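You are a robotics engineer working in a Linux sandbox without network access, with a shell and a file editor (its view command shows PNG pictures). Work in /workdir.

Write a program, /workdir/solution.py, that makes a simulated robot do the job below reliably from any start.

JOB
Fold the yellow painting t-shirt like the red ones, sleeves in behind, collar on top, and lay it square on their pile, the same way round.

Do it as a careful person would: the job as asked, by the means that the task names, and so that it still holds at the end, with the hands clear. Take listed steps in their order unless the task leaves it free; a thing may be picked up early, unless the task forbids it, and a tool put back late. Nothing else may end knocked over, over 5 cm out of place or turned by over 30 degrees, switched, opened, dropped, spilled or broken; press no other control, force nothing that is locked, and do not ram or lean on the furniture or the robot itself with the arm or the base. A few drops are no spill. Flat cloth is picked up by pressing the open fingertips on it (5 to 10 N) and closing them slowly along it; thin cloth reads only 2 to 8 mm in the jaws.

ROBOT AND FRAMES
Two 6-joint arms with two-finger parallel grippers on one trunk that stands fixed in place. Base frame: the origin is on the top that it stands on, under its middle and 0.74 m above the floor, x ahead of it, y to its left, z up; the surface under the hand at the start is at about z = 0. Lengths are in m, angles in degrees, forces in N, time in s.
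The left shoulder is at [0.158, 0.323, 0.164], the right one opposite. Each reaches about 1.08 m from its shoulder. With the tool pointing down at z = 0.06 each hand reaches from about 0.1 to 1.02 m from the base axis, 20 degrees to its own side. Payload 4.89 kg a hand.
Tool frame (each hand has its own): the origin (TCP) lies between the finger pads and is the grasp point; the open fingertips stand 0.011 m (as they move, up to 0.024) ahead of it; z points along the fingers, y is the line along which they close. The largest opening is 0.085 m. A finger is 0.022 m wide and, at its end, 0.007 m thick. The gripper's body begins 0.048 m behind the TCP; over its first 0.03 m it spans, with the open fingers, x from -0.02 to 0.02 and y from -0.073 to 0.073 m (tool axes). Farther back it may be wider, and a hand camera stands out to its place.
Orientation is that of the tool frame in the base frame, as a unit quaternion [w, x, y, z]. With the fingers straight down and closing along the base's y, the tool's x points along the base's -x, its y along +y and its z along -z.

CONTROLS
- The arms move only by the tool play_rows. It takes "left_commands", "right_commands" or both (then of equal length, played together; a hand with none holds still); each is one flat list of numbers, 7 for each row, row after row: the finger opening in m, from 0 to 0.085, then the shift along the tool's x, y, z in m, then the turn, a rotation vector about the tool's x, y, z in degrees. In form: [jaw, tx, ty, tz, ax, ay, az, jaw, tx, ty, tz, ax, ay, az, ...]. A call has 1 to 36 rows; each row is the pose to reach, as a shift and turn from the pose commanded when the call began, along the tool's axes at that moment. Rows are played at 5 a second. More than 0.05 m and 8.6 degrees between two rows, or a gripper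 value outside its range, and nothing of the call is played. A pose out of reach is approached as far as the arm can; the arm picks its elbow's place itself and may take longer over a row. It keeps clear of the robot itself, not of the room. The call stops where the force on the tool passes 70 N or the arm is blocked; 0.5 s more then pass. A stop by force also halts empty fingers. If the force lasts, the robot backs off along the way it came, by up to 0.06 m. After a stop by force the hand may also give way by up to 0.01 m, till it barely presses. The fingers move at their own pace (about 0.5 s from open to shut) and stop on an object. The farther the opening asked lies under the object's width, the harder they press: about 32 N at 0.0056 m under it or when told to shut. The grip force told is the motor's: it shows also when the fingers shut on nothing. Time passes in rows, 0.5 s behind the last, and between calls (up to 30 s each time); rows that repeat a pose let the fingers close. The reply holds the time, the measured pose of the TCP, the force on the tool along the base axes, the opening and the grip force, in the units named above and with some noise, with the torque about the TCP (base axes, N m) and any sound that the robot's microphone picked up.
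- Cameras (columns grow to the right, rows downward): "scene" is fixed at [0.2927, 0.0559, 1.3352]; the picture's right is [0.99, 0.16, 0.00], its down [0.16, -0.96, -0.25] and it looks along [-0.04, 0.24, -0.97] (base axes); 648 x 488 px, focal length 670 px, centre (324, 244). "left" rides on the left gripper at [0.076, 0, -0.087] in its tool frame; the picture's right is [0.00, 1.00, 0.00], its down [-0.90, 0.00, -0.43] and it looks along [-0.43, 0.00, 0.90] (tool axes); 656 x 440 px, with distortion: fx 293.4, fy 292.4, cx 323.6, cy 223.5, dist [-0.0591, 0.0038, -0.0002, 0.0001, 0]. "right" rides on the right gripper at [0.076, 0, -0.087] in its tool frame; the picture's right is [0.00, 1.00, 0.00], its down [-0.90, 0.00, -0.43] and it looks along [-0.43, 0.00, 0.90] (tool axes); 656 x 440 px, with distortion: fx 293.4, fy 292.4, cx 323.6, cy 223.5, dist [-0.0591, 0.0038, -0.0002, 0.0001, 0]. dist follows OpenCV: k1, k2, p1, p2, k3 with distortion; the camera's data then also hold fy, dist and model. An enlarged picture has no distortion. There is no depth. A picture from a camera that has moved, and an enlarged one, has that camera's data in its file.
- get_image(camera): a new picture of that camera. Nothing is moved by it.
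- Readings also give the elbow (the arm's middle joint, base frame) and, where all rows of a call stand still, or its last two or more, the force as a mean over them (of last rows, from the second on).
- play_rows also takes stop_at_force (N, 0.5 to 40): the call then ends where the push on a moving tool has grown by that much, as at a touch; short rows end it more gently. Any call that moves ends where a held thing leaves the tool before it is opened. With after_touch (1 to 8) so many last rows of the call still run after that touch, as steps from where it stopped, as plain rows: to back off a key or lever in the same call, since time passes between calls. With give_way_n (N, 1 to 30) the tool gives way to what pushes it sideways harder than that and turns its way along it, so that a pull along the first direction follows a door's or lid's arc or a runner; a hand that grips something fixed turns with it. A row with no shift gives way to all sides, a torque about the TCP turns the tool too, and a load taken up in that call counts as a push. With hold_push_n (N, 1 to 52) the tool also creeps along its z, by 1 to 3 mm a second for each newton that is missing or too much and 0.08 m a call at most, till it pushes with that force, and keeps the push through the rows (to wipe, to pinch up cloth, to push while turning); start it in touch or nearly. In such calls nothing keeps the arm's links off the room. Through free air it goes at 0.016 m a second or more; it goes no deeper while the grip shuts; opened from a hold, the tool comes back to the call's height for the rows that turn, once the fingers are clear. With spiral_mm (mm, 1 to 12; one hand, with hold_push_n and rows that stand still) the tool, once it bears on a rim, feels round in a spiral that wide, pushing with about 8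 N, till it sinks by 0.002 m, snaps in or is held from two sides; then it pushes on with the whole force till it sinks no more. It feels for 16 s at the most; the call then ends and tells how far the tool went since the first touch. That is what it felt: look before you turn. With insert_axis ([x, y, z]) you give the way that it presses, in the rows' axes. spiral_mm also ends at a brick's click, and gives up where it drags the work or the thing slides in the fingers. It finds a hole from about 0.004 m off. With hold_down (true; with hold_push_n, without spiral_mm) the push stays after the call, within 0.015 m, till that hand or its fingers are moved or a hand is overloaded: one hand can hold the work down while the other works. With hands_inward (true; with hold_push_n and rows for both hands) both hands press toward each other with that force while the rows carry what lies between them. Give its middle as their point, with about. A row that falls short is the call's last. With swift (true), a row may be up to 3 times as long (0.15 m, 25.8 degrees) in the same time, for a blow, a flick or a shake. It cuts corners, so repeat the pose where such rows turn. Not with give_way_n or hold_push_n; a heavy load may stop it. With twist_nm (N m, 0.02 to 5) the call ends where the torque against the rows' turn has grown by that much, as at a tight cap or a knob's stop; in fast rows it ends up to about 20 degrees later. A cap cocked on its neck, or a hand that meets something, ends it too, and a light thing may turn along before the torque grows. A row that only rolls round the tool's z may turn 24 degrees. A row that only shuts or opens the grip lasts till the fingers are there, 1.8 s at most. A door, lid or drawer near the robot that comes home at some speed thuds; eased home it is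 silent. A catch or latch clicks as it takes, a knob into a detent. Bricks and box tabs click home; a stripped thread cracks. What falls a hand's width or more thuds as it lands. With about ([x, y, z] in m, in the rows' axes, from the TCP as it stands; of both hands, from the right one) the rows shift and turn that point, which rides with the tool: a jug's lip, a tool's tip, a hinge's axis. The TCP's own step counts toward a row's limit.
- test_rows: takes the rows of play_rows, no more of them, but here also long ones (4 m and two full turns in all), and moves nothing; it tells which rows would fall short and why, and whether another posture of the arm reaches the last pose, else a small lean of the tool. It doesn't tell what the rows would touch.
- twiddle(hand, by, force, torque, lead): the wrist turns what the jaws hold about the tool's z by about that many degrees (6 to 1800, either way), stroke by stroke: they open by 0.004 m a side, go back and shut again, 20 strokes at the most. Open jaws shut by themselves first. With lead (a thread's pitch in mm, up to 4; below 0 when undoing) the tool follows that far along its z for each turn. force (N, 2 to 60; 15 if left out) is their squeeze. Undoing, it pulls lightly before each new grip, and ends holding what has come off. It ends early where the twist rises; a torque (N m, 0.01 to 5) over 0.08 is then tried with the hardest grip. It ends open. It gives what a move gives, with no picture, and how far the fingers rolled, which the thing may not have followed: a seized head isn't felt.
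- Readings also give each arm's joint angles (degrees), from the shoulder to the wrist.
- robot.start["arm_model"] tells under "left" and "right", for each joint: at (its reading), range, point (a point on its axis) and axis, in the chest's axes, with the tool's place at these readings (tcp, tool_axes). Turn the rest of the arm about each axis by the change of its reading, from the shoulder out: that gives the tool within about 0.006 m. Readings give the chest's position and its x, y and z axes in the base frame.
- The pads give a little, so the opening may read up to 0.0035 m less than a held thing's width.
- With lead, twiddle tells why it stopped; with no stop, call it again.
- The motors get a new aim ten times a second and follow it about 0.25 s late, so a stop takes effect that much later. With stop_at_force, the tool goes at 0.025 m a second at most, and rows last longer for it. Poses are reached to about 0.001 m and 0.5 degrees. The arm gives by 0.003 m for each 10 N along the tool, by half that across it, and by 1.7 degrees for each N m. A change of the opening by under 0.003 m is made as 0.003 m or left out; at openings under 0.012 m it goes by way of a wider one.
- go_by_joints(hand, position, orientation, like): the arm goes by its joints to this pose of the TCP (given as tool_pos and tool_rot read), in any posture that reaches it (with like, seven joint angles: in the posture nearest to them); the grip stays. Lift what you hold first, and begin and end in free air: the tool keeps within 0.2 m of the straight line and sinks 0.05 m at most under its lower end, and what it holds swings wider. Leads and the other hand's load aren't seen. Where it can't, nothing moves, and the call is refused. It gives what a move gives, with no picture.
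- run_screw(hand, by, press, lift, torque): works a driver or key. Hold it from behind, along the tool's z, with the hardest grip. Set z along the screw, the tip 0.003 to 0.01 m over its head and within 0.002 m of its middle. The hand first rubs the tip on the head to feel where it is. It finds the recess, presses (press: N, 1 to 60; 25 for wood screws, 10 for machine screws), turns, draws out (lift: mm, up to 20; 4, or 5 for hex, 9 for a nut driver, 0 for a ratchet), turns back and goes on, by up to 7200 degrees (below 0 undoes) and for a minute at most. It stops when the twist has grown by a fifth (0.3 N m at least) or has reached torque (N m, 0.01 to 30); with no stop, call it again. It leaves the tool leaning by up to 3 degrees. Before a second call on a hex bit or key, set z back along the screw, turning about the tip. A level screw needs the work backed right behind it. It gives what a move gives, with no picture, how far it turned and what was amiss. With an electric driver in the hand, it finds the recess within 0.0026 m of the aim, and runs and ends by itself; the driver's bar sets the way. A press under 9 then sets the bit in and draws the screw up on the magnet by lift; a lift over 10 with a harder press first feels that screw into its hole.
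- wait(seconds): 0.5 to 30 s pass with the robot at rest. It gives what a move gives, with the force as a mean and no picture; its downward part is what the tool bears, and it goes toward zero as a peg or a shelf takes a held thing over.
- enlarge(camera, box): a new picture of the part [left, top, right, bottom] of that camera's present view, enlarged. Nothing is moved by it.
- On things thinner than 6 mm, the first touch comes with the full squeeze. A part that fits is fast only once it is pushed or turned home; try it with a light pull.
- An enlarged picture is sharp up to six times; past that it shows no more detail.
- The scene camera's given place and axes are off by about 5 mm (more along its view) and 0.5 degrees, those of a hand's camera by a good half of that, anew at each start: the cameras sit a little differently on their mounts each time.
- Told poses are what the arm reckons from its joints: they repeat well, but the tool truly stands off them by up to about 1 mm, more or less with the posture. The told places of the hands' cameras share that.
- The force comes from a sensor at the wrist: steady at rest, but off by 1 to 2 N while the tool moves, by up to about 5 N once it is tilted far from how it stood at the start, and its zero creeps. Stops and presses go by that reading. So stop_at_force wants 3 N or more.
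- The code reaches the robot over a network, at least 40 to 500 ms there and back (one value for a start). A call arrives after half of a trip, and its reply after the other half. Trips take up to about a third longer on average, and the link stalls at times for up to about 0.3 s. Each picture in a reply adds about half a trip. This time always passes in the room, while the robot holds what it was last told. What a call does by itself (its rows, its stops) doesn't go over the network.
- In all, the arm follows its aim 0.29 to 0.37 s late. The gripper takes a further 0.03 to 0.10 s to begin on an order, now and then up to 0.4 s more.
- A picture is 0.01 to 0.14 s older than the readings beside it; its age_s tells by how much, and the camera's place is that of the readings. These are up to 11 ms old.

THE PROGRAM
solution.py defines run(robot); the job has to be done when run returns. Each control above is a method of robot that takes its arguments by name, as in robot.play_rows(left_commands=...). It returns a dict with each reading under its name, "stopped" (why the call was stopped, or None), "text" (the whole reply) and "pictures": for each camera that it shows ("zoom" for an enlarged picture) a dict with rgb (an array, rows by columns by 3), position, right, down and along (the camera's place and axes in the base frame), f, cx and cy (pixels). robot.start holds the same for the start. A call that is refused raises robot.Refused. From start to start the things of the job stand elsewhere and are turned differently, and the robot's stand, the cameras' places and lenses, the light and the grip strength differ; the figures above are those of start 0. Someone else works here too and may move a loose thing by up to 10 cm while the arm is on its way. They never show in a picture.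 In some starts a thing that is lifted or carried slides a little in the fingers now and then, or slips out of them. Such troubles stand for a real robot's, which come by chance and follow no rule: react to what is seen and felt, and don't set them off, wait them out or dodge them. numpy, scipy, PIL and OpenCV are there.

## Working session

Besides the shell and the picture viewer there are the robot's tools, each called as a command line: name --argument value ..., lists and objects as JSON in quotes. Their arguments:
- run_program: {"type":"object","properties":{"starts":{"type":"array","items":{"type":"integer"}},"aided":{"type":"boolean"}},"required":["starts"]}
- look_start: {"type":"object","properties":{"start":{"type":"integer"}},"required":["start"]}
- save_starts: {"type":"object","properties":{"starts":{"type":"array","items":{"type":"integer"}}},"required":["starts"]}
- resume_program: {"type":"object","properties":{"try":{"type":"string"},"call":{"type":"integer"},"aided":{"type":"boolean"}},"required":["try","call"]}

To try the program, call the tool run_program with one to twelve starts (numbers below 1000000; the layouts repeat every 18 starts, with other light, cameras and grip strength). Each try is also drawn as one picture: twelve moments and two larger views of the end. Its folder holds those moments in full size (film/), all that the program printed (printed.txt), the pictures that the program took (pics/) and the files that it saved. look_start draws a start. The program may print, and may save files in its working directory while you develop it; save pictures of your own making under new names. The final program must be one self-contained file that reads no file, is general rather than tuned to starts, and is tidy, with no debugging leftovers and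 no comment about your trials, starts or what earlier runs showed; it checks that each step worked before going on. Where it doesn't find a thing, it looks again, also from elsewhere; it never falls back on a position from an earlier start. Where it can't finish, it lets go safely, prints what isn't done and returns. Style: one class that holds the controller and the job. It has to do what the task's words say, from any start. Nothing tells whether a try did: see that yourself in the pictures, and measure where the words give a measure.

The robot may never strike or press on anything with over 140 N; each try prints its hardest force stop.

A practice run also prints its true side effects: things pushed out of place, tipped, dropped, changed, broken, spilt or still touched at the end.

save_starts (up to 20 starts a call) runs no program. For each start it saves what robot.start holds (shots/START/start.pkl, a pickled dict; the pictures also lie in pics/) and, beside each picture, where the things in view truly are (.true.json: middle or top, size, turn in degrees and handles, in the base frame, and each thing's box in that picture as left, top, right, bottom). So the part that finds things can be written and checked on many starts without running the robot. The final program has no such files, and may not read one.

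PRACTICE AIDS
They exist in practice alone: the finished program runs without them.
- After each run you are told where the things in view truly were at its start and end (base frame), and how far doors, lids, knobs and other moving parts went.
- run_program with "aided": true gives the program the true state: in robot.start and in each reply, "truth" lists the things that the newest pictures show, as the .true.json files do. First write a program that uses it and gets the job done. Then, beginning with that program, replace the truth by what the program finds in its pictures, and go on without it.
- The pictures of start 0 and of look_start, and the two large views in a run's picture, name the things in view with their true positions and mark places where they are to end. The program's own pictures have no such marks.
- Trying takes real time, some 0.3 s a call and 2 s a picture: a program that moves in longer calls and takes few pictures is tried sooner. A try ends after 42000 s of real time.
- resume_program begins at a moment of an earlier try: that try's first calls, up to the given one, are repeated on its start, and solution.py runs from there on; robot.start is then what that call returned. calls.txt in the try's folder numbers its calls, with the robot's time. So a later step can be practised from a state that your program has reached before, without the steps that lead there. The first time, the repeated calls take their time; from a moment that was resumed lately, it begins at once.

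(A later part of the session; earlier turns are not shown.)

run_program --starts '[199,200,201,202,203,204,205,209,211,212,213,214]'

```text
start 199: the program ran to its end; ended at 244 s after 119 calls; force stops 0; side effects: none; picture: runs/036_start199/film.png
truly, at the start (base frame, m): painting t-shirt middle [0.223, 0.215, 0.026], its own corners (two of the hem, then the upper outer ends) [[0.209, 0.227, 0.001], [0.222, 0.161, 0.001], [0.231, 0.12, 0.005], [0.185, 0.306, 0.001]], the middle of its top edge [0.186, 0.106, 0.001], 24% lying open; folded red t-shirt middle [0.325, 0.494, 0.031], turned 61.0 degrees; folded red t-shirt middle [0.316, 0.491, 0.01], turned 58.0 degrees; teal box left side middle [0.332, 0.672, 0.002], turned to 0.0 degrees (shut 90.0, open 0.0); teal box left front ear middle [0.42, 0.672, 0.002], turned to -0.0 degrees (shut 90.0, open 0.0); teal box left back ear middle [0.247, 0.672, 0.002], turned to 0.0 degrees (shut 90.0, open 0.0); teal box left lid wing middle [0.163, 0.682, 0.002], turned to 0.0 degrees (shut 90.0, open 0.0); teal box middle [0.332, 0.795, 0.002], turned 90.0 degrees; teal box front wall middle [0.418, 0.795, 0.002], turned to -0.0 degrees (shut 90.0, open 0.0); teal box wall top middle [0.443, 0.795, 0.002], turned to -0.0 degrees (shut 90.0, open 0.0); teal box inner wall middle [0.467, 0.795, 0.002], turned to 0.0 degrees (shut 90.0, open 0.0); teal box back wall middle [0.246, 0.795, 0.002], turned to -0.0 degrees (shut 90.0, open 0.0)
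truly, at the end (base frame, m): painting t-shirt middle [0.333, 0.487, 0.057], its own corners (two of the hem, then the upper outer ends) [[0.222, 0.485, 0.049], [0.264, 0.565, 0.049], [0.274, 0.466, 0.062], [0.323, 0.551, 0.058]], the middle of its top edge [0.24, 0.539, 0.043], 26% lying open; folded red t-shirt middle [0.325, 0.494, 0.031], turned 61.0 degrees; folded red t-shirt middle [0.316, 0.491, 0.01], turned 58.0 degrees; teal box left front ear middle [0.42, 0.672, 0.002], turned to -0.0 degrees (shut 90.0, open 0.0); teal box left side middle [0.332, 0.672, 0.002], turned to 0.0 degrees (shut 90.0, open 0.0); teal box left back ear middle [0.247, 0.672, 0.002], turned to 0.0 degrees (shut 90.0, open 0.0); teal box left lid wing middle [0.163, 0.682, 0.002], turned to 0.0 degrees (shut 90.0, open 0.0); teal box front wall middle [0.418, 0.795, 0.002], turned to -0.0 degrees (shut 90.0, open 0.0); teal box wall top middle [0.443, 0.795, 0.002], turned to -0.0 degrees (shut 90.0, open 0.0); teal box inner wall middle [0.467, 0.795, 0.002], turned to 0.0 degrees (shut 90.0, open 0.0); teal box middle [0.332, 0.795, 0.002], turned 90.0 degrees
truly, parts that move: teal box left side turns from 90 (shut) to 0 (open) degrees: 0 at the start, 0 to 0 on the way, 0 at the end; teal box left front ear turns from 90 (shut) to 0 (open) degrees: -0 at the start, -0 to -0 on the way, -0 at the end; teal box left back ear turns from 90 (shut) to 0 (open) degrees: 0 at the start, 0 to 0 on the way, 0 at the end; teal box left lid wing turns from 90 (shut) to 0 (open) degrees: 0 at the start, 0 to 0 on the way, 0 at the end; teal box front wall turns from 90 (shut) to 0 (open) degrees: -0 at the start, -0 to -0 on the way, -0 at the end; teal box wall top turns from 90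 (shut) to 0 (open) degrees: -0 at the start, -0 to -0 on the way, -0 at the end; teal box inner wall turns from 90 (shut) to 0 (open) degrees: 0 at the start, 0 to 0 on the way, 0 at the end; teal box back wall turns from 90 (shut) to 0 (open) degrees: -0 at the start, -0 to -0 on the way, -0 at the end

start 200: the program ran to its end; ended at 242 s after 120 calls; force stops 0; side effects: none; picture: runs/036_start200/film.png
truly, at the start (base frame, m): painting t-shirt middle [0.33, 0.189, 0.026], its own corners (two of the hem, then the upper outer ends) [[0.316, 0.202, 0.001], [0.325, 0.135, 0.001], [0.33, 0.094, 0.005], [0.298, 0.282, 0.001]], the middle of its top edge [0.285, 0.083, 0.001], 24% lying open; teal box left front ear middle [0.47, 0.672, 0.002], turned to -0.0 degrees (shut 90.0, open 0.0); teal box left side middle [0.382, 0.672, 0.002], turned to 0.0 degrees (shut 90.0, open 0.0); teal box wall top middle [0.493, 0.795, 0.002], turned to -0.0 degrees (shut 90.0, open 0.0); teal box front wall middle [0.468, 0.795, 0.002], turned to -0.0 degrees (shut 90.0, open 0.0); teal box inner wall middle [0.517, 0.795, 0.002], turned to 0.0 degrees (shut 90.0, open 0.0); teal box middle [0.382, 0.795, 0.002], turned 90.0 degrees; teal box left back ear middle [0.297, 0.672, 0.002], turned to 0.0 degrees (shut 90.0, open 0.0); folded red t-shirt middle [0.321, 0.476, 0.031], turned 113.0 degrees; folded red t-shirt middle [0.314, 0.469, 0.01], turned 111.0 degrees; teal box back wall middle [0.296, 0.795, 0.002], turned to -0.0 degrees (shut 90.0, open 0.0); teal box right front ear middle [0.47, 0.918, 0.002], turned to -0.0 degrees (shut 90.0, open 0.0); teal box left lid wing middle [0.213, 0.682, 0.002], turned to 0.0 degrees (shut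 90.0, open 0.0); teal box right side middle [0.382, 0.918, 0.002], turned to 0.0 degrees (shut 90.0, open 0.0)
truly, at the end (base frame, m): painting t-shirt middle [0.331, 0.48, 0.055], its own corners (two of the hem, then the upper outer ends) [[0.275, 0.399, 0.056], [0.217, 0.513, 0.047], [0.271, 0.437, 0.058], [0.282, 0.487, 0.053]], the middle of its top edge [0.235, 0.427, 0.043], 28% lying open; folded red t-shirt middle [0.321, 0.476, 0.031], turned 113.0 degrees; folded red t-shirt middle [0.314, 0.469, 0.01], turned 111.0 degrees; teal box left side middle [0.382, 0.672, 0.002], turned to 0.0 degrees (shut 90.0, open 0.0); teal box left front ear middle [0.47, 0.672, 0.002], turned to -0.0 degrees (shut 90.0, open 0.0); teal box left back ear middle [0.297, 0.672, 0.002], turned to 0.0 degrees (shut 90.0, open 0.0); teal box left lid wing middle [0.213, 0.682, 0.002], turned to 0.0 degrees (shut 90.0, open 0.0); teal box middle [0.382, 0.795, 0.002], turned 90.0 degrees; teal box front wall middle [0.468, 0.795, 0.002], turned to -0.0 degrees (shut 90.0, open 0.0); teal box wall top middle [0.493, 0.795, 0.002], turned to -0.0 degrees (shut 90.0, open 0.0); teal box inner wall middle [0.517, 0.795, 0.002], turned to 0.0 degrees (shut 90.0, open 0.0)
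truly, parts that move: teal box left front ear turns from 90 (shut) to 0 (open) degrees: -0 at the start, -0 to -0 on the way, -0 at the end; teal box left side turns from 90 (shut) to 0 (open) degrees: 0 at the start, 0 to 0 on the way, 0 at the end; teal box wall top turns from 90 (shut) to 0 (open) degrees: -0 at the start, -0 to -0 on the way, -0 at the end; teal box front wall turns from 90 (shut) to 0 (open) degrees: -0 at the start, -0 to -0 on the way, -0 at the end; teal box inner wall turns from 90 (shut) to 0 (open) degrees: 0 at the start, 0 to 0 on the way, 0 at the end; teal box left back ear turns from 90 (shut) to 0 (open) degrees: 0 at the start, 0 to 0 on the way, 0 at the end; teal box back wall turns from 90 (shut) to 0 (open) degrees: -0 at the start, -0 to -0 on the way, -0 at the end; teal box right front ear turns from 90 (shut) to 0 (open) degrees: -0 at the start, -0 to -0 on the way, -0 at the end

start 201: the program ran to its end; ended at 283 s after 146 calls; force stops 0; side effects: none; picture: runs/036_start201/film.png
truly, at the start (base frame, m): painting t-shirt middle [0.266, -0.272, 0.026], its own corners (two of the hem, then the upper outer ends) [[0.284, -0.278, 0.001], [0.248, -0.222, 0.001], [0.224, -0.186, 0.005], [0.335, -0.343, 0.001]], the middle of its top edge [0.261, -0.157, 0.001], 24% lying open; folded red t-shirt middle [0.268, -0.588, 0.031], turned -88.0 degrees; folded red t-shirt middle [0.278, -0.584, 0.01], turned -91.0 degrees; teal box left lid wing middle [0.287, -0.782, 0.002], turned to 0.0 degrees (shut 90.0, open 0.0); box leaflet middle [0.529, -0.935, 0.133], turned -90.0 degrees; teal box lid flap middle [0.361, -0.895, 0.002], turned to 0.0 degrees (shut 90.0, open 0.0); teal box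 lid middle [0.285, -0.895, 0.002], turned to -0.0 degrees (shut 90.0, open 0.0)
truly, at the end (base frame, m): painting t-shirt middle [0.283, -0.589, 0.057], its own corners (two of the hem, then the upper outer ends) [[0.376, -0.576, 0.06], [0.375, -0.639, 0.049], [0.282, -0.597, 0.059], [0.278, -0.576, 0.046]], the middle of its top edge [0.391, -0.616, 0.043], 26% lying open; folded red t-shirt middle [0.302, -0.595, 0.031], turned -106.0 degrees; folded red t-shirt middle [0.31, -0.597, 0.01], turned -107.0 degrees
truly, parts that move: teal box left lid wing turns from 90 (shut) to 0 (open) degrees: 0 at the start, 0 to 0 on the way, 0 at the end; teal box lid flap turns from 90 (shut) to 0 (open) degrees: 0 at the start, 0 to 0 on the way, 0 at the end; teal box lid turns from 90 (shut) to 0 (open) degrees: -0 at the start, -0 to -0 on the way, -0 at the end; teal box left back ear turns from 90 (shut) to 0 (open) degrees: 0 at the start, 0 to 0 on the way, 0 at the end; teal box left side turns from 90 (shut) to 0 (open) degrees: 0 at the start, 0 to 0 on the way, 0 at the end; teal box back wall turns from 90 (shut) to 0 (open) degrees: -0 at the start, -0 to -0 on the way, -0 at the end; teal box right lid wing turns from 90 (shut) to 0 (open) degrees: 0 at the start, 0 to 0 on the way, 0 at the end; teal box right back ear turns from 90 (shut) to 0 (open) degrees: 0 at the start, 0 to 0 on the way, 0 at the end

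start 202: the program ran to its end; ended at 1567 s after 743 calls; force stops 0; side effects: none; picture: runs/036_start202/film.png
truly, at the start (base frame, m): painting t-shirt middle [0.312, 0.205, 0.026], its own corners (two of the hem, then the upper outer ends) [[0.295, 0.214, 0.001], [0.321, 0.152, 0.001], [0.339, 0.114, 0.005], [0.256, 0.286, 0.001]], the middle of its top edge [0.298, 0.091, 0.001], 24% lying open; folded red t-shirt middle [0.428, 0.465, 0.031], turned 93.0 degrees; folded red t-shirt middle [0.417, 0.459, 0.01], turned 90.0 degrees; teal box left front ear middle [0.47, 0.672, 0.002], turned to -0.0 degrees (shut 90.0, open 0.0); teal box left side middle [0.382, 0.672, 0.002], turned to 0.0 degrees (shut 90.0, open 0.0); teal box left back ear middle [0.297, 0.672, 0.002], turned to 0.0 degrees (shut 90.0, open 0.0); teal box wall top middle [0.493, 0.795, 0.002], turned to -0.0 degrees (shut 90.0, open 0.0); teal box front wall middle [0.468, 0.795, 0.002], turned to -0.0 degrees (shut 90.0, open 0.0); teal box inner wall middle [0.517, 0.795, 0.002], turned to 0.0 degrees (shut 90.0, open 0.0)
truly, at the end (base frame, m): painting t-shirt middle [0.373, -0.013, 0.006], its own corners (two of the hem, then the upper outer ends) [[0.153, -0.151, 0.016], [0.158, 0.018, 0.017], [0.483, -0.031, 0.014], [0.503, -0.184, 0.013]], the middle of its top edge [0.571, 0.028, 0.002], 71% lying open; folded red t-shirt middle [0.428, 0.465, 0.031], turned 93.0 degrees; folded red t-shirt middle [0.417, 0.459, 0.01], turned 90.0 degrees; teal box left back ear middle [0.297, 0.672, 0.002], turned to 0.0 degrees (shut 90.0, open 0.0); teal box left lid wing middle [0.213, 0.682, 0.002], turned to 0.0 degrees (shut 90.0, open 0.0);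 teal box middle [0.382, 0.795, 0.002], turned 90.0 degrees; teal box front wall middle [0.468, 0.795, 0.002], turned to -0.0 degrees (shut 90.0, open 0.0); teal box wall top middle [0.493, 0.795, 0.002], turned to -0.0 degrees (shut 90.0, open 0.0); teal box inner wall middle [0.517, 0.795, 0.002], turned to 0.0 degrees (shut 90.0, open 0.0)
truly, parts that move: teal box left front ear turns from 90 (shut) to 0 (open) degrees: -0 at the start, -0 to -0 on the way, -0 at the end; teal box left side turns from 90 (shut) to 0 (open) degrees: 0 at the start, 0 to 0 on the way, 0 at the end; teal box left back ear turns from 90 (shut) to 0 (open) degrees: 0 at the start, 0 to 0 on the way, 0 at the end; teal box wall top turns from 90 (shut) to 0 (open) degrees: -0 at the start, -0 to -0 on the way, -0 at the end; teal box front wall turns from 90 (shut) to 0 (open) degrees: -0 at the start, -0 to -0 on the way, -0 at the end; teal box inner wall turns from 90 (shut) to 0 (open) degrees: 0 at the start, 0 to 0 on the way, 0 at the end; teal box left lid wing turns from 90 (shut) to 0 (open) degrees: 0 at the start, 0 to 0 on the way, 0 at the end; teal box back wall turns from 90 (shut) to 0 (open) degrees: -0 at the start, -0 to -0 on the way, -0 at the end
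Starting over: the shirt does not lie square on the pile.
Starting over: the shirt does not lie square on the pile.
Starting over: the shirt does not lie square on the pile.
Starting over: the shirt does not lie square on the pile.
Not done: the yellow shirt does not lie folded on the pile.

start 203: the program ran to its end; ended at 260 s after 141 calls; force stops 0; side effects: none; picture: runs/036_start203/film.png
truly, at the start (base frame, m): painting t-shirt middle [0.312, 0.192, 0.026], its own corners (two of the hem, then the upper outer ends) [[0.293, 0.194, 0.001], [0.34, 0.146, 0.001], [0.37, 0.117, 0.005], [0.23, 0.247, 0.001]], the middle of its top edge [0.341, 0.08, 0.001], 24% lying open; folded red t-shirt middle [0.292, 0.461, 0.031], turned 93.0 degrees; teal box left front ear middle [0.47, 0.672, 0.002], turned to -0.0 degrees (shut 90.0, open 0.0); teal box left side middle [0.382, 0.672, 0.002], turned to 0.0 degrees (shut 90.0, open 0.0); folded red t-shirt middle [0.282, 0.456, 0.01], turned 90.0 degrees; teal box left back ear middle [0.297, 0.672, 0.002], turned to 0.0 degrees (shut 90.0, open 0.0); teal box front wall middle [0.468, 0.795, 0.002], turned to -0.0 degrees (shut 90.0, open 0.0); teal box middle [0.382, 0.795, 0.002], turned 90.0 degrees; teal box wall top middle [0.493, 0.795, 0.002], turned to -0.0 degrees (shut 90.0, open 0.0); teal box left lid wing middle [0.213, 0.682, 0.002], turned to 0.0 degrees (shut 90.0, open 0.0); teal box inner wall middle [0.517, 0.795, 0.002], turned to 0.0 degrees (shut 90.0, open 0.0); teal box back wall middle [0.296, 0.795, 0.002], turned to -0.0 degrees (shut 90.0, open 0.0); teal box lid middle [0.216, 0.795, 0.002], turned to -0.0 degrees (shut 90.0, open 0.0)
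truly, at the end (base frame, m): painting t-shirt middle [0.299, 0.461, 0.055], its own corners (two of the hem, then the upper outer ends) [[0.224, 0.408, 0.05], [0.213, 0.542, 0.051], [0.254, 0.433, 0.051], [0.257, 0.502, 0.053]], the middle of its top edge [0.188, 0.449, 0.043], 29% lying open; folded red t-shirt middle [0.296, 0.465, 0.031], turned 91.0 degrees; folded red t-shirt middle [0.285, 0.461, 0.01], turned 90.0 degrees; teal box left side middle [0.382, 0.672, 0.002], turned to 0.0 degrees (shut 90.0, open 0.0); teal box left front ear middle [0.47, 0.672, 0.002], turned to -0.0 degrees (shut 90.0, open 0.0); teal box left back ear middle [0.297, 0.672, 0.002], turned to 0.0 degrees (shut 90.0, open 0.0); teal box left lid wing middle [0.213, 0.682, 0.002], turned to 0.0 degrees (shut 90.0, open 0.0); teal box middle [0.382, 0.795, 0.002], turned 90.0 degrees; teal box front wall middle [0.468, 0.795, 0.002], turned to -0.0 degrees (shut 90.0, open 0.0); teal box wall top middle [0.493, 0.795, 0.002], turned to -0.0 degrees (shut 90.0, open 0.0); teal box inner wall middle [0.517, 0.795, 0.002], turned to 0.0 degrees (shut 90.0, open 0.0)
truly, parts that move: teal box left front ear turns from 90 (shut) to 0 (open) degrees: -0 at the start, -0 to -0 on the way, -0 at the end; teal box left side turns from 90 (shut) to 0 (open) degrees: 0 at the start, 0 to 0 on the way, 0 at the end; teal box left back ear turns from 90 (shut) to 0 (open) degrees: 0 at the start, 0 to 0 on the way, 0 at the end; teal box front wall turns from 90 (shut) to 0 (open) degrees: -0 at the start, -0 to -0 on the way, -0 at the end; teal box wall top turns from 90 (shut) to 0 (open) degrees: -0 at the start, -0 to -0 on the way, -0 at the end; teal box left lid wing turns from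 90 (shut) to 0 (open) degrees: 0 at the start, 0 to 0 on the way, 0 at the end; teal box inner wall turns from 90 (shut) to 0 (open) degrees: 0 at the start, 0 to 0 on the way, 0 at the end; teal box back wall turns from 90 (shut) to 0 (open) degrees: -0 at the start, -0 to -0 on the way, -0 at the end

start 204: the program ran to its end; ended at 257 s after 145 calls; force stops 0; side effects: none; picture: runs/036_start204/film.png
truly, at the start (base frame, m): painting t-shirt middle [0.236, 0.192, 0.026], its own corners (two of the hem, then the upper outer ends) [[0.218, 0.2, 0.001], [0.249, 0.141, 0.001], [0.269, 0.103, 0.005], [0.174, 0.27, 0.001]], the middle of its top edge [0.229, 0.078, 0.001], 24% lying open; folded red t-shirt middle [0.297, 0.518, 0.031], turned 111.0 degrees; folded red t-shirt middle [0.289, 0.51, 0.01], turned 109.0 degrees; teal box left side middle [0.382, 0.672, 0.002], turned to 0.0 degrees (shut 90.0, open 0.0); teal box left front ear middle [0.47, 0.672, 0.002], turned to -0.0 degrees (shut 90.0, open 0.0); teal box left back ear middle [0.297, 0.672, 0.002], turned to 0.0 degrees (shut 90.0, open 0.0); teal box left lid wing middle [0.213, 0.682, 0.002], turned to 0.0 degrees (shut 90.0, open 0.0); teal box middle [0.382, 0.795, 0.002], turned 90.0 degrees; teal box front wall middle [0.467, 0.795, 0.002], turned to -0.0 degrees (shut 90.0, open 0.0); teal box wall top middle [0.492, 0.795, 0.002], turned to -0.0 degrees (shut 90.0, open 0.0); teal box inner wall middle [0.517, 0.795, 0.002], turned to 0.0 degrees (shut 90.0, open 0.0); teal box back wall middle [0.296, 0.795, 0.002], turned to -0.0 degrees (shut 90.0, open 0.0)
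truly, at the end (base frame, m): painting t-shirt middle [0.322, 0.535, 0.056], its own corners (two of the hem, then the upper outer ends) [[0.25, 0.462, 0.053], [0.228, 0.594, 0.043], [0.262, 0.488, 0.058], [0.281, 0.568, 0.047]], the middle of its top edge [0.213, 0.485, 0.043], 29% lying open; folded red t-shirt middle [0.307, 0.523, 0.031], turned 110.0 degrees; folded red t-shirt middle [0.299, 0.516, 0.01], turned 109.0 degrees; teal box left side middle [0.382, 0.672, 0.002], turned to 0.0 degrees (shut 90.0, open 0.0); teal box left front ear middle [0.47, 0.672, 0.002], turned to -0.0 degrees (shut 90.0, open 0.0); teal box left back ear middle [0.297, 0.672, 0.002], turned to 0.0 degrees (shut 90.0, open 0.0); teal box left lid wing middle [0.213, 0.682, 0.002], turned to 0.0 degrees (shut 90.0, open 0.0); teal box middle [0.382, 0.795, 0.002], turned 90.0 degrees; teal box front wall middle [0.467, 0.795, 0.002], turned to -0.0 degrees (shut 90.0, open 0.0); teal box wall top middle [0.492, 0.795, 0.002], turned to -0.0 degrees (shut 90.0, open 0.0); teal box inner wall middle [0.517, 0.795, 0.002], turned to 0.0 degrees (shut 90.0, open 0.0)
truly, parts that move: teal box left side turns from 90 (shut) to 0 (open) degrees: 0 at the start, 0 to 0 on the way, 0 at the end; teal box left front ear turns from 90 (shut) to 0 (open) degrees: -0 at the start, -0 to -0 on the way, -0 at the end; teal box left back ear turns from 90 (shut) to 0 (open) degrees: 0 at the start, 0 to 0 on the way, 0 at the end; teal box left lid wing turns from 90 (shut) to 0 (open) degrees: 0 at the start, 0 to 0 on the way, 0 at the end; teal box front wall turns from 90 (shut) to 0 (open) degrees: -0 at the start, -0 to -0 on the way, -0 at the end; teal box wall top turns from 90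 (shut) to 0 (open) degrees: -0 at the start, -0 to -0 on the way, -0 at the end; teal box inner wall turns from 90 (shut) to 0 (open) degrees: 0 at the start, 0 to 0 on the way, 0 at the end; teal box back wall turns from 90 (shut) to 0 (open) degrees: -0 at the start, -0 to -0 on the way, -0 at the end

start 205: the program ran to its end; ended at 538 s after 282 calls; force stops 0; side effects: none; picture: runs/036_start205/film.png
truly, at the start (base frame, m): painting t-shirt middle [0.275, -0.308, 0.026], its own corners (two of the hem, then the upper outer ends) [[0.293, -0.313, 0.001], [0.256, -0.258, 0.001], [0.233, -0.223, 0.005], [0.345, -0.378, 0.001]], the middle of its top edge [0.269, -0.193, 0.001], 24% lying open; folded red t-shirt middle [0.255, -0.633, 0.031], turned -67.0 degrees; folded red t-shirt middle [0.263, -0.626, 0.01], turned -69.0 degrees; teal box left lid wing middle [0.288, -0.782, 0.002], turned to 0.0 degrees (shut 90.0, open 0.0); teal box left back ear middle [0.204, -0.772, 0.002], turned to 0.0 degrees (shut 90.0, open 0.0); teal box left side middle [0.119, -0.772, 0.002], turned to 0.0 degrees (shut 90.0, open 0.0)
truly, at the end (base frame, m): painting t-shirt middle [0.251, -0.632, 0.058], its own corners (two of the hem, then the upper outer ends) [[0.316, -0.578, 0.047], [0.334, -0.638, 0.052], [0.278, -0.644, 0.066], [0.274, -0.615, 0.053]], the middle of its top edge [0.351, -0.592, 0.043], 25% lying open; folded red t-shirt middle [0.259, -0.635, 0.031], turned -66.0 degrees; folded red t-shirt middle [0.256, -0.632, 0.01], turned -68.0 degrees
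truly, parts that move: teal box left lid wing turns from 90 (shut) to 0 (open) degrees: 0 at the start, 0 to 0 on the way, 0 at the end; teal box left back ear turns from 90 (shut) to 0 (open) degrees: 0 at the start, 0 to 0 on the way, 0 at the end; teal box left side turns from 90 (shut) to 0 (open) degrees: 0 at the start, 0 to 0 on the way, 0 at the end; teal box lid turns from 90 (shut) to 0 (open) degrees: -0 at the start, -0 to -0 on the way, -0 at the end; teal box lid flap turns from 90 (shut) to 0 (open) degrees: 0 at the start, 0 to 0 on the way, 0 at the end; teal box back wall turns from 90 (shut) to 0 (open) degrees: -0 at the start, -0 to -0 on the way, -0 at the end; teal box left front ear turns from 90 (shut) to 0 (open) degrees: -0 at the start, -0 to -0 on the way, -0 at the end; teal box front wall turns from 90 (shut) to 0 (open) degrees: -0 at the start, -0 to -0 on the way, -0 at the end
Starting over: the arms find no way to carry the shirt to the pile.

start 209: the program ran to its end; ended at 1675 s after 805 calls; force stops 0; side effects: none; picture: runs/036_start209/film.png
truly, at the start (base frame, m): painting t-shirt middle [0.286, -0.419, 0.026], its own corners (two of the hem, then the upper outer ends) [[0.305, -0.421, 0.001], [0.259, -0.373, 0.001], [0.229, -0.343, 0.005], [0.367, -0.476, 0.001]], the middle of its top edge [0.259, -0.307, 0.001], 24% lying open; folded red t-shirt middle [0.239, -0.676, 0.031], turned -62.0 degrees; folded red t-shirt middle [0.245, -0.671, 0.01], turned -64.0 degrees; teal box left lid wing middle [0.288, -0.882, 0.002], turned to 0.0 degrees (shut 90.0, open 0.0)
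truly, at the end (base frame, m): painting t-shirt middle [0.439, 0.002, 0.009], its own corners (two of the hem, then the upper outer ends) [[0.655, 0.046, 0.025], [0.636, -0.036, 0.027], [0.36, -0.013, 0.02], [0.363, -0.021, 0.034]], the middle of its top edge [0.242, -0.017, 0.002], 49% lying open; folded red t-shirt middle [0.26, -0.668, 0.031], turned -69.0 degrees; folded red t-shirt middle [0.264, -0.67, 0.01], turned -73.0 degrees
truly, parts that move: teal box left lid wing turns from 90 (shut) to 0 (open) degrees: 0 at the start, 0 to 0 on the way, 0 at the end; teal box left back ear turns from 90 (shut) to 0 (open) degrees: 0 at the start, 0 to 0 on the way, 0 at the end; teal box left side turns from 90 (shut) to 0 (open) degrees: 0 at the start, 0 to 0 on the way, 0 at the end; teal box lid turns from 90 (shut) to 0 (open) degrees: -0 at the start, -0 to -0 on the way, -0 at the end; teal box lid flap turns from 90 (shut) to 0 (open) degrees: 0 at the start, 0 to 0 on the way, 0 at the end; teal box left front ear turns from 90 (shut) to 0 (open) degrees: -0 at the start, -0 to -0 on the way, -0 at the end; teal box front wall turns from 90 (shut) to 0 (open) degrees: -0 at the start, -0 to -0 on the way, -0 at the end; teal box back wall turns from 90 (shut) to 0 (open) degrees: -0 at the start, -0 to -0 on the way, -0 at the end
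Starting over: the shirt does not lie square on the pile.
Starting over: the shirt does not lie square on the pile.
Starting over: the shirt does not lie square on the pile.
Not done: the yellow shirt does not lie folded on the pile.

start 211: the program ran to its end; ended at 254 s after 143 calls; force stops 0; side effects: none; picture: runs/036_start211/film.png
truly, at the start (base frame, m): painting t-shirt middle [0.334, 0.178, 0.026], its own corners (two of the hem, then the upper outer ends) [[0.319, 0.19, 0.001], [0.334, 0.125, 0.001], [0.345, 0.084, 0.005], [0.292, 0.268, 0.001]], the middle of its top edge [0.301, 0.068, 0.001], 24% lying open; teal box left front ear middle [0.47, 0.672, 0.002], turned to -0.0 degrees (shut 90.0, open 0.0); folded red t-shirt middle [0.294, 0.497, 0.031], turned 108.0 degrees; teal box left side middle [0.382, 0.672, 0.002], turned to 0.0 degrees (shut 90.0, open 0.0); folded red t-shirt middle [0.285, 0.486, 0.01], turned 106.0 degrees; teal box left back ear middle [0.297, 0.672, 0.002], turned to 0.0 degrees (shut 90.0, open 0.0); teal box wall top middle [0.493, 0.795, 0.002], turned to -0.0 degrees (shut 90.0, open 0.0); teal box front wall middle [0.468, 0.795, 0.002], turned to -0.0 degrees (shut 90.0, open 0.0); teal box inner wall middle [0.517, 0.795, 0.002], turned to 0.0 degrees (shut 90.0, open 0.0); teal box middle [0.382, 0.795, 0.002], turned 90.0 degrees; teal box left lid wing middle [0.213, 0.682, 0.002], turned to 0.0 degrees (shut 90.0, open 0.0)
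truly, at the end (base frame, m): painting t-shirt middle [0.323, 0.501, 0.055], its own corners (two of the hem, then the upper outer ends) [[0.237, 0.435, 0.047], [0.222, 0.515, 0.051], [0.297, 0.449, 0.06], [0.27, 0.55, 0.056]], the middle of its top edge [0.221, 0.46, 0.043], 26% lying open; folded red t-shirt middle [0.3, 0.499, 0.031], turned 107.0 degrees; folded red t-shirt middle [0.291, 0.489, 0.01], turned 106.0 degrees; teal box left side middle [0.382, 0.672, 0.002], turned to 0.0 degrees (shut 90.0, open 0.0); teal box left front ear middle [0.47, 0.672, 0.002], turned to -0.0 degrees (shut 90.0, open 0.0); teal box left back ear middle [0.297, 0.672, 0.002], turned to 0.0 degrees (shut 90.0, open 0.0); teal box left lid wing middle [0.213, 0.682, 0.002], turned to 0.0 degrees (shut 90.0, open 0.0); teal box middle [0.382, 0.795, 0.002], turned 90.0 degrees; teal box front wall middle [0.468, 0.795, 0.002], turned to -0.0 degrees (shut 90.0, open 0.0); teal box wall top middle [0.493, 0.795, 0.002], turned to -0.0 degrees (shut 90.0, open 0.0); teal box inner wall middle [0.517, 0.795, 0.002], turned to 0.0 degrees (shut 90.0, open 0.0)
truly, parts that move: teal box left front ear turns from 90 (shut) to 0 (open) degrees: -0 at the start, -0 to -0 on the way, -0 at the end; teal box left side turns from 90 (shut) to 0 (open) degrees: 0 at the start, 0 to 0 on the way, 0 at the end; teal box left back ear turns from 90 (shut) to 0 (open) degrees: 0 at the start, 0 to 0 on the way, 0 at the end; teal box wall top turns from 90 (shut) to 0 (open) degrees: -0 at the start, -0 to -0 on the way, -0 at the end; teal box front wall turns from 90 (shut) to 0 (open) degrees: -0 at the start, -0 to -0 on the way, -0 at the end; teal box inner wall turns from 90 (shut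) to 0 (open) degrees: 0 at the start, 0 to 0 on the way, 0 at the end; teal box left lid wing turns from 90 (shut) to 0 (open) degrees: 0 at the start, 0 to 0 on the way, 0 at the end; teal box back wall turns from 90 (shut) to 0 (open) degrees: -0 at the start, -0 to -0 on the way, -0 at the end

start 212: the program ran to its end; ended at 270 s after 120 calls; force stops 0; side effects: none; picture: runs/036_start212/film.png
truly, at the start (base frame, m): painting t-shirt middle [0.158, 0.15, 0.026], its own corners (two of the hem, then the upper outer ends) [[0.139, 0.151, 0.001], [0.189, 0.107, 0.001], [0.222, 0.079, 0.005], [0.072, 0.199, 0.001]], the middle of its top edge [0.195, 0.041, 0.001], 24% lying open; teal box left front ear middle [0.42, 0.622, 0.002], turned to -0.0 degrees (shut 90.0, open 0.0); teal box inner wall middle [0.467, 0.745, 0.002], turned to 0.0 degrees (shut 90.0, open 0.0); teal box wall top middle [0.442, 0.745, 0.002], turned to -0.0 degrees (shut 90.0, open 0.0); teal box front wall middle [0.417, 0.745, 0.002], turned to -0.0 degrees (shut 90.0, open 0.0); folded red t-shirt middle [0.324, 0.462, 0.031], turned 117.0 degrees; teal box left side middle [0.332, 0.622, 0.002], turned to 0.0 degrees (shut 90.0, open 0.0); folded red t-shirt middle [0.317, 0.457, 0.01], turned 114.0 degrees; teal box middle [0.332, 0.745, 0.002], turned 90.0 degrees
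truly, at the end (base frame, m): painting t-shirt middle [0.345, 0.469, 0.057], its own corners (two of the hem, then the upper outer ends) [[0.281, 0.399, 0.045], [0.241, 0.486, 0.045], [0.322, 0.419, 0.058], [0.293, 0.516, 0.058]], the middle of its top edge [0.243, 0.421, 0.043], 26% lying open; folded red t-shirt middle [0.324, 0.462, 0.031], turned 117.0 degrees; folded red t-shirt middle [0.317, 0.457, 0.01], turned 114.0 degrees; teal box left front ear middle [0.42, 0.622, 0.002], turned to -0.0 degrees (shut 90.0, open 0.0); teal box left side middle [0.332, 0.622, 0.002], turned to 0.0 degrees (shut 90.0, open 0.0); teal box left back ear middle [0.247, 0.622, 0.002], turned to 0.0 degrees (shut 90.0, open 0.0); teal box front wall middle [0.417, 0.745, 0.002], turned to -0.0 degrees (shut 90.0, open 0.0); teal box wall top middle [0.442, 0.745, 0.002], turned to -0.0 degrees (shut 90.0, open 0.0); teal box inner wall middle [0.467, 0.745, 0.002], turned to 0.0 degrees (shut 90.0, open 0.0); teal box left lid wing middle [0.163, 0.632, 0.002], turned to 0.0 degrees (shut 90.0, open 0.0); teal box middle [0.332, 0.745, 0.002], turned 90.0 degrees; teal box back wall middle [0.246, 0.745, 0.002], turned to -0.0 degrees (shut 90.0, open 0.0)
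truly, parts that move: teal box left front ear turns from 90 (shut) to 0 (open) degrees: -0 at the start, -0 to -0 on the way, -0 at the end; teal box inner wall turns from 90 (shut) to 0 (open) degrees: 0 at the start, 0 to 0 on the way, 0 at the end; teal box wall top turns from 90 (shut) to 0 (open) degrees: -0 at the start, -0 to -0 on the way, -0 at the end; teal box front wall turns from 90 (shut) to 0 (open) degrees: -0 at the start, -0 to -0 on the way, -0 at the end; teal box left side turns from 90 (shut) to 0 (open) degrees: 0 at the start, 0 to 0 on the way, 0 at the end; teal box left back ear turns from 90 (shut) to 0 (open) degrees: 0 at the start, 0 to 0 on the way, 0 at the end; teal box left lid wing turns from 90 (shut) to 0 (open) degrees: 0 at the start, 0 to 0 on the way, 0 at the end; teal box back wall turns from 90 (shut) to 0 (open) degrees: -0 at the start, -0 to -0 on the way, -0 at the end

start 213: the program ran to its end; ended at 306 s after 167 calls; force stops 0; side effects: none; picture: runs/036_start213/film.png
truly, at the start (base frame, m): painting t-shirt middle [0.316, 0.325, 0.026], its own corners (two of the hem, then the upper outer ends) [[0.299, 0.332, 0.001], [0.331, 0.274, 0.001], [0.352, 0.237, 0.005], [0.252, 0.4, 0.001]], the middle of its top edge [0.314, 0.21, 0.001], 24% lying open; folded red t-shirt middle [0.368, 0.607, 0.031], turned 123.0 degrees; folded red t-shirt middle [0.364, 0.601, 0.01], turned 121.0 degrees; teal box left front ear middle [0.47, 0.772, 0.002], turned to -0.0 degrees (shut 90.0, open 0.0); teal box left side middle [0.382, 0.772, 0.002], turned to 0.0 degrees (shut 90.0, open 0.0); teal box left back ear middle [0.297, 0.772, 0.002], turned to 0.0 degrees (shut 90.0, open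 0.0); teal box left lid wing middle [0.213, 0.782, 0.002], turned to 0.0 degrees (shut 90.0, open 0.0); teal box front wall middle [0.467, 0.895, 0.002], turned to -0.0 degrees (shut 90.0, open 0.0); teal box wall top middle [0.492, 0.895, 0.002], turned to -0.0 degrees (shut 90.0, open 0.0); teal box middle [0.382, 0.895, 0.002], turned 90.0 degrees; teal box inner wall middle [0.517, 0.895, 0.002], turned to 0.0 degrees (shut 90.0, open 0.0); teal box back wall middle [0.296, 0.895, 0.002], turned to -0.0 degrees (shut 90.0, open 0.0)
truly, at the end (base frame, m): painting t-shirt middle [0.365, 0.607, 0.055], its own corners (two of the hem, then the upper outer ends) [[0.316, 0.493, 0.046], [0.258, 0.597, 0.052], [0.357, 0.545, 0.059], [0.319, 0.631, 0.058]], the middle of its top edge [0.27, 0.553, 0.043], 28% lying open; folded red t-shirt middle [0.351, 0.601, 0.031], turned 122.0 degrees; folded red t-shirt middle [0.346, 0.597, 0.01], turned 121.0 degrees; teal box left side middle [0.382, 0.772, 0.002], turned to 0.0 degrees (shut 90.0, open 0.0); teal box left front ear middle [0.47, 0.772, 0.002], turned to -0.0 degrees (shut 90.0, open 0.0); teal box left back ear middle [0.297, 0.772, 0.002], turned to 0.0 degrees (shut 90.0, open 0.0)
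truly, parts that move: teal box left front ear turns from 90 (shut) to 0 (open) degrees: -0 at the start, -0 to -0 on the way, -0 at the end; teal box left side turns from 90 (shut) to 0 (open) degrees: 0 at the start, 0 to 0 on the way, 0 at the end; teal box left back ear turns from 90 (shut) to 0 (open) degrees: 0 at the start, 0 to 0 on the way, 0 at the end; teal box left lid wing turns from 90 (shut) to 0 (open) degrees: 0 at the start, 0 to 0 on the way, 0 at the end; teal box front wall turns from 90 (shut) to 0 (open) degrees: -0 at the start, -0 to -0 on the way, -0 at the end; teal box wall top turns from 90 (shut) to 0 (open) degrees: -0 at the start, -0 to -0 on the way, -0 at the end; teal box inner wall turns from 90 (shut) to 0 (open) degrees: 0 at the start, 0 to 0 on the way, 0 at the end; teal box back wall turns from 90 (shut) to 0 (open) degrees: -0 at the start, -0 to -0 on the way, -0 at the end

start 214: the program ran to its end; ended at 247 s after 119 calls; force stops 0; side effects: none; picture: runs/036_start214/film.png
truly, at the start (base frame, m): painting t-shirt middle [0.215, 0.122, 0.026], its own corners (two of the hem, then the upper outer ends) [[0.196, 0.121, 0.001], [0.25, 0.082, 0.001], [0.285, 0.058, 0.005], [0.125, 0.162, 0.001]], the middle of its top edge [0.262, 0.017, 0.001], 24% lying open; teal box left side middle [0.382, 0.622, 0.002], turned to 0.0 degrees (shut 90.0, open 0.0); teal box left front ear middle [0.47, 0.622, 0.002], turned to -0.0 degrees (shut 90.0, open 0.0); folded red t-shirt middle [0.387, 0.447, 0.031], turned 69.0 degrees; teal box left back ear middle [0.297, 0.622, 0.002], turned to 0.0 degrees (shut 90.0, open 0.0); teal box middle [0.382, 0.745, 0.002], turned 90.0 degrees; teal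 box front wall middle [0.468, 0.745, 0.002], turned to -0.0 degrees (shut 90.0, open 0.0); teal box wall top middle [0.493, 0.745, 0.002], turned to -0.0 degrees (shut 90.0, open 0.0); teal box inner wall middle [0.517, 0.745, 0.002], turned to 0.0 degrees (shut 90.0, open 0.0); folded red t-shirt middle [0.377, 0.443, 0.01], turned 67.0 degrees; teal box back wall middle [0.296, 0.745, 0.002], turned to -0.0 degrees (shut 90.0, open 0.0); teal box left lid wing middle [0.213, 0.632, 0.002], turned to 0.0 degrees (shut 90.0, open 0.0); teal box lid middle [0.216, 0.745, 0.002], turned to -0.0 degrees (shut 90.0, open 0.0); teal box right side middle [0.382, 0.868, 0.002], turned to 0.0 degrees (shut 90.0, open 0.0); teal box right front ear middle [0.47, 0.868, 0.002], turned to -0.0 degrees (shut 90.0, open 0.0); teal box right back ear middle [0.297, 0.868, 0.002], turned to 0.0 degrees (shut 90.0, open 0.0)
truly, at the end (base frame, m): painting t-shirt middle [0.391, 0.445, 0.056], its own corners (two of the hem, then the upper outer ends) [[0.293, 0.427, 0.048], [0.339, 0.517, 0.051], [0.327, 0.405, 0.063], [0.378, 0.519, 0.061]], the middle of its top edge [0.279, 0.495, 0.038], 27% lying open; folded red t-shirt middle [0.387, 0.447, 0.031], turned 69.0 degrees; folded red t-shirt middle [0.377, 0.443, 0.01], turned 67.0 degrees; teal box left side middle [0.382, 0.622, 0.002], turned to 0.0 degrees (shut 90.0, open 0.0); teal box left front ear middle [0.47, 0.622, 0.002], turned to -0.0 degrees (shut 90.0, open 0.0); teal box left back ear middle [0.297, 0.622, 0.002], turned to 0.0 degrees (shut 90.0, open 0.0); teal box left lid wing middle [0.213, 0.632, 0.002], turned to 0.0 degrees (shut 90.0, open 0.0); teal box middle [0.382, 0.745, 0.002], turned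 90.0 degrees; teal box front wall middle [0.468, 0.745, 0.002], turned to -0.0 degrees (shut 90.0, open 0.0); teal box wall top middle [0.493, 0.745, 0.002], turned to -0.0 degrees (shut 90.0, open 0.0); teal box inner wall middle [0.517, 0.745, 0.002], turned to 0.0 degrees (shut 90.0, open 0.0); teal box back wall middle [0.296, 0.745, 0.002], turned to -0.0 degrees (shut 90.0, open 0.0); teal box lid middle [0.216, 0.745, 0.002], turned to -0.0 degrees (shut 90.0, open 0.0)
truly, parts that move: teal box left side turns from 90 (shut) to 0 (open) degrees: 0 at the start, 0 to 0 on the way, 0 at the end; teal box left front ear turns from 90 (shut) to 0 (open) degrees: -0 at the start, -0 to -0 on the way, -0 at the end; teal box left back ear turns from 90 (shut) to 0 (open) degrees: 0 at the start, 0 to 0 on the way, 0 at the end; teal box front wall turns from 90 (shut) to 0 (open) degrees: -0 at the start, -0 to -0 on the way, -0 at the end; teal box wall top turns from 90 (shut) to 0 (open) degrees: -0 at the start, -0 to -0 on the way, -0 at the end; teal box inner wall turns from 90 (shut) to 0 (open) degrees: 0 at the start, 0 to 0 on the way, 0 at the end; teal box back wall turns from 90 (shut) to 0 (open) degrees: -0 at the start, -0 to -0 on the way, -0 at the end; teal box left lid wing turns from 90 (shut) to 0 (open) degrees: 0 at the start, 0 to 0 on the way, 0 at the end
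```

```bash
cd /workdir; ls; ls w; wc -l solution.py; ls -d tries/* 2>/dev/null | tail -20
```

```text
__pycache__
dev
keep
pics
runs
shots
solution.py
start0
w
cloth.py
d1.py
d2.py
d3.py
d4.py
d5.py
dbg.py
ed.py
fin.sh
g1.py
g10.py
g11.py
g12.py
g13.py
g14.py
g15.py
g16.py
g2.py
g3.py
g4.py
g5.py
g6.py
g7.py
g8.py
g9.py
h1.py
h2.py
h3.py
h4.py
h5.py
head.py
heap.npy
keep.py
lg.sh
ll.sh
m.py
mk.sh
mm.py
mock.py
motion.py
motion2.py
necks.pkl
old
p1.py
pile.py
see.py
shapes.py
shim.py
sq.py
sq2.py
t1.py
t10.py
t11.py
t12.py
t13.py
t14.py
t15.py
t16.py
t17.py
t2.py
t3.py
t4.py
t5.py
t6.py
t7.py
t8.py
t9.py
tail.py
tv.py
tw.py
util.py
why.py
x1.py
x10.py
x2.py
x3.py
x4.py
x5.py
x6.py
x7.py
x8.py
x9.py
1189 solution.py
```

```bash
cd /workdir; ls runs | tail -16; ls runs/036* | head -40; 
```

```text
034_start194
034_start195
034_start197
035_start183
036_start199
036_start200
036_start201
036_start202
036_start203
036_start204
036_start205
036_start209
036_start211
036_start212
036_start213
036_start214
runs/036_start199:
calls.txt
film
film.png
pics
printed.txt
solution.py

runs/036_start200:
calls.txt
film
film.png
pics
printed.txt
solution.py

runs/036_start201:
calls.txt
film
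film.png
pics
printed.txt
solution.py

runs/036_start202:
calls.txt
film
film.png
pics
printed.txt
solution.py

runs/036_start203:
calls.txt
film
film.png
pics
printed.txt
solution.py
```

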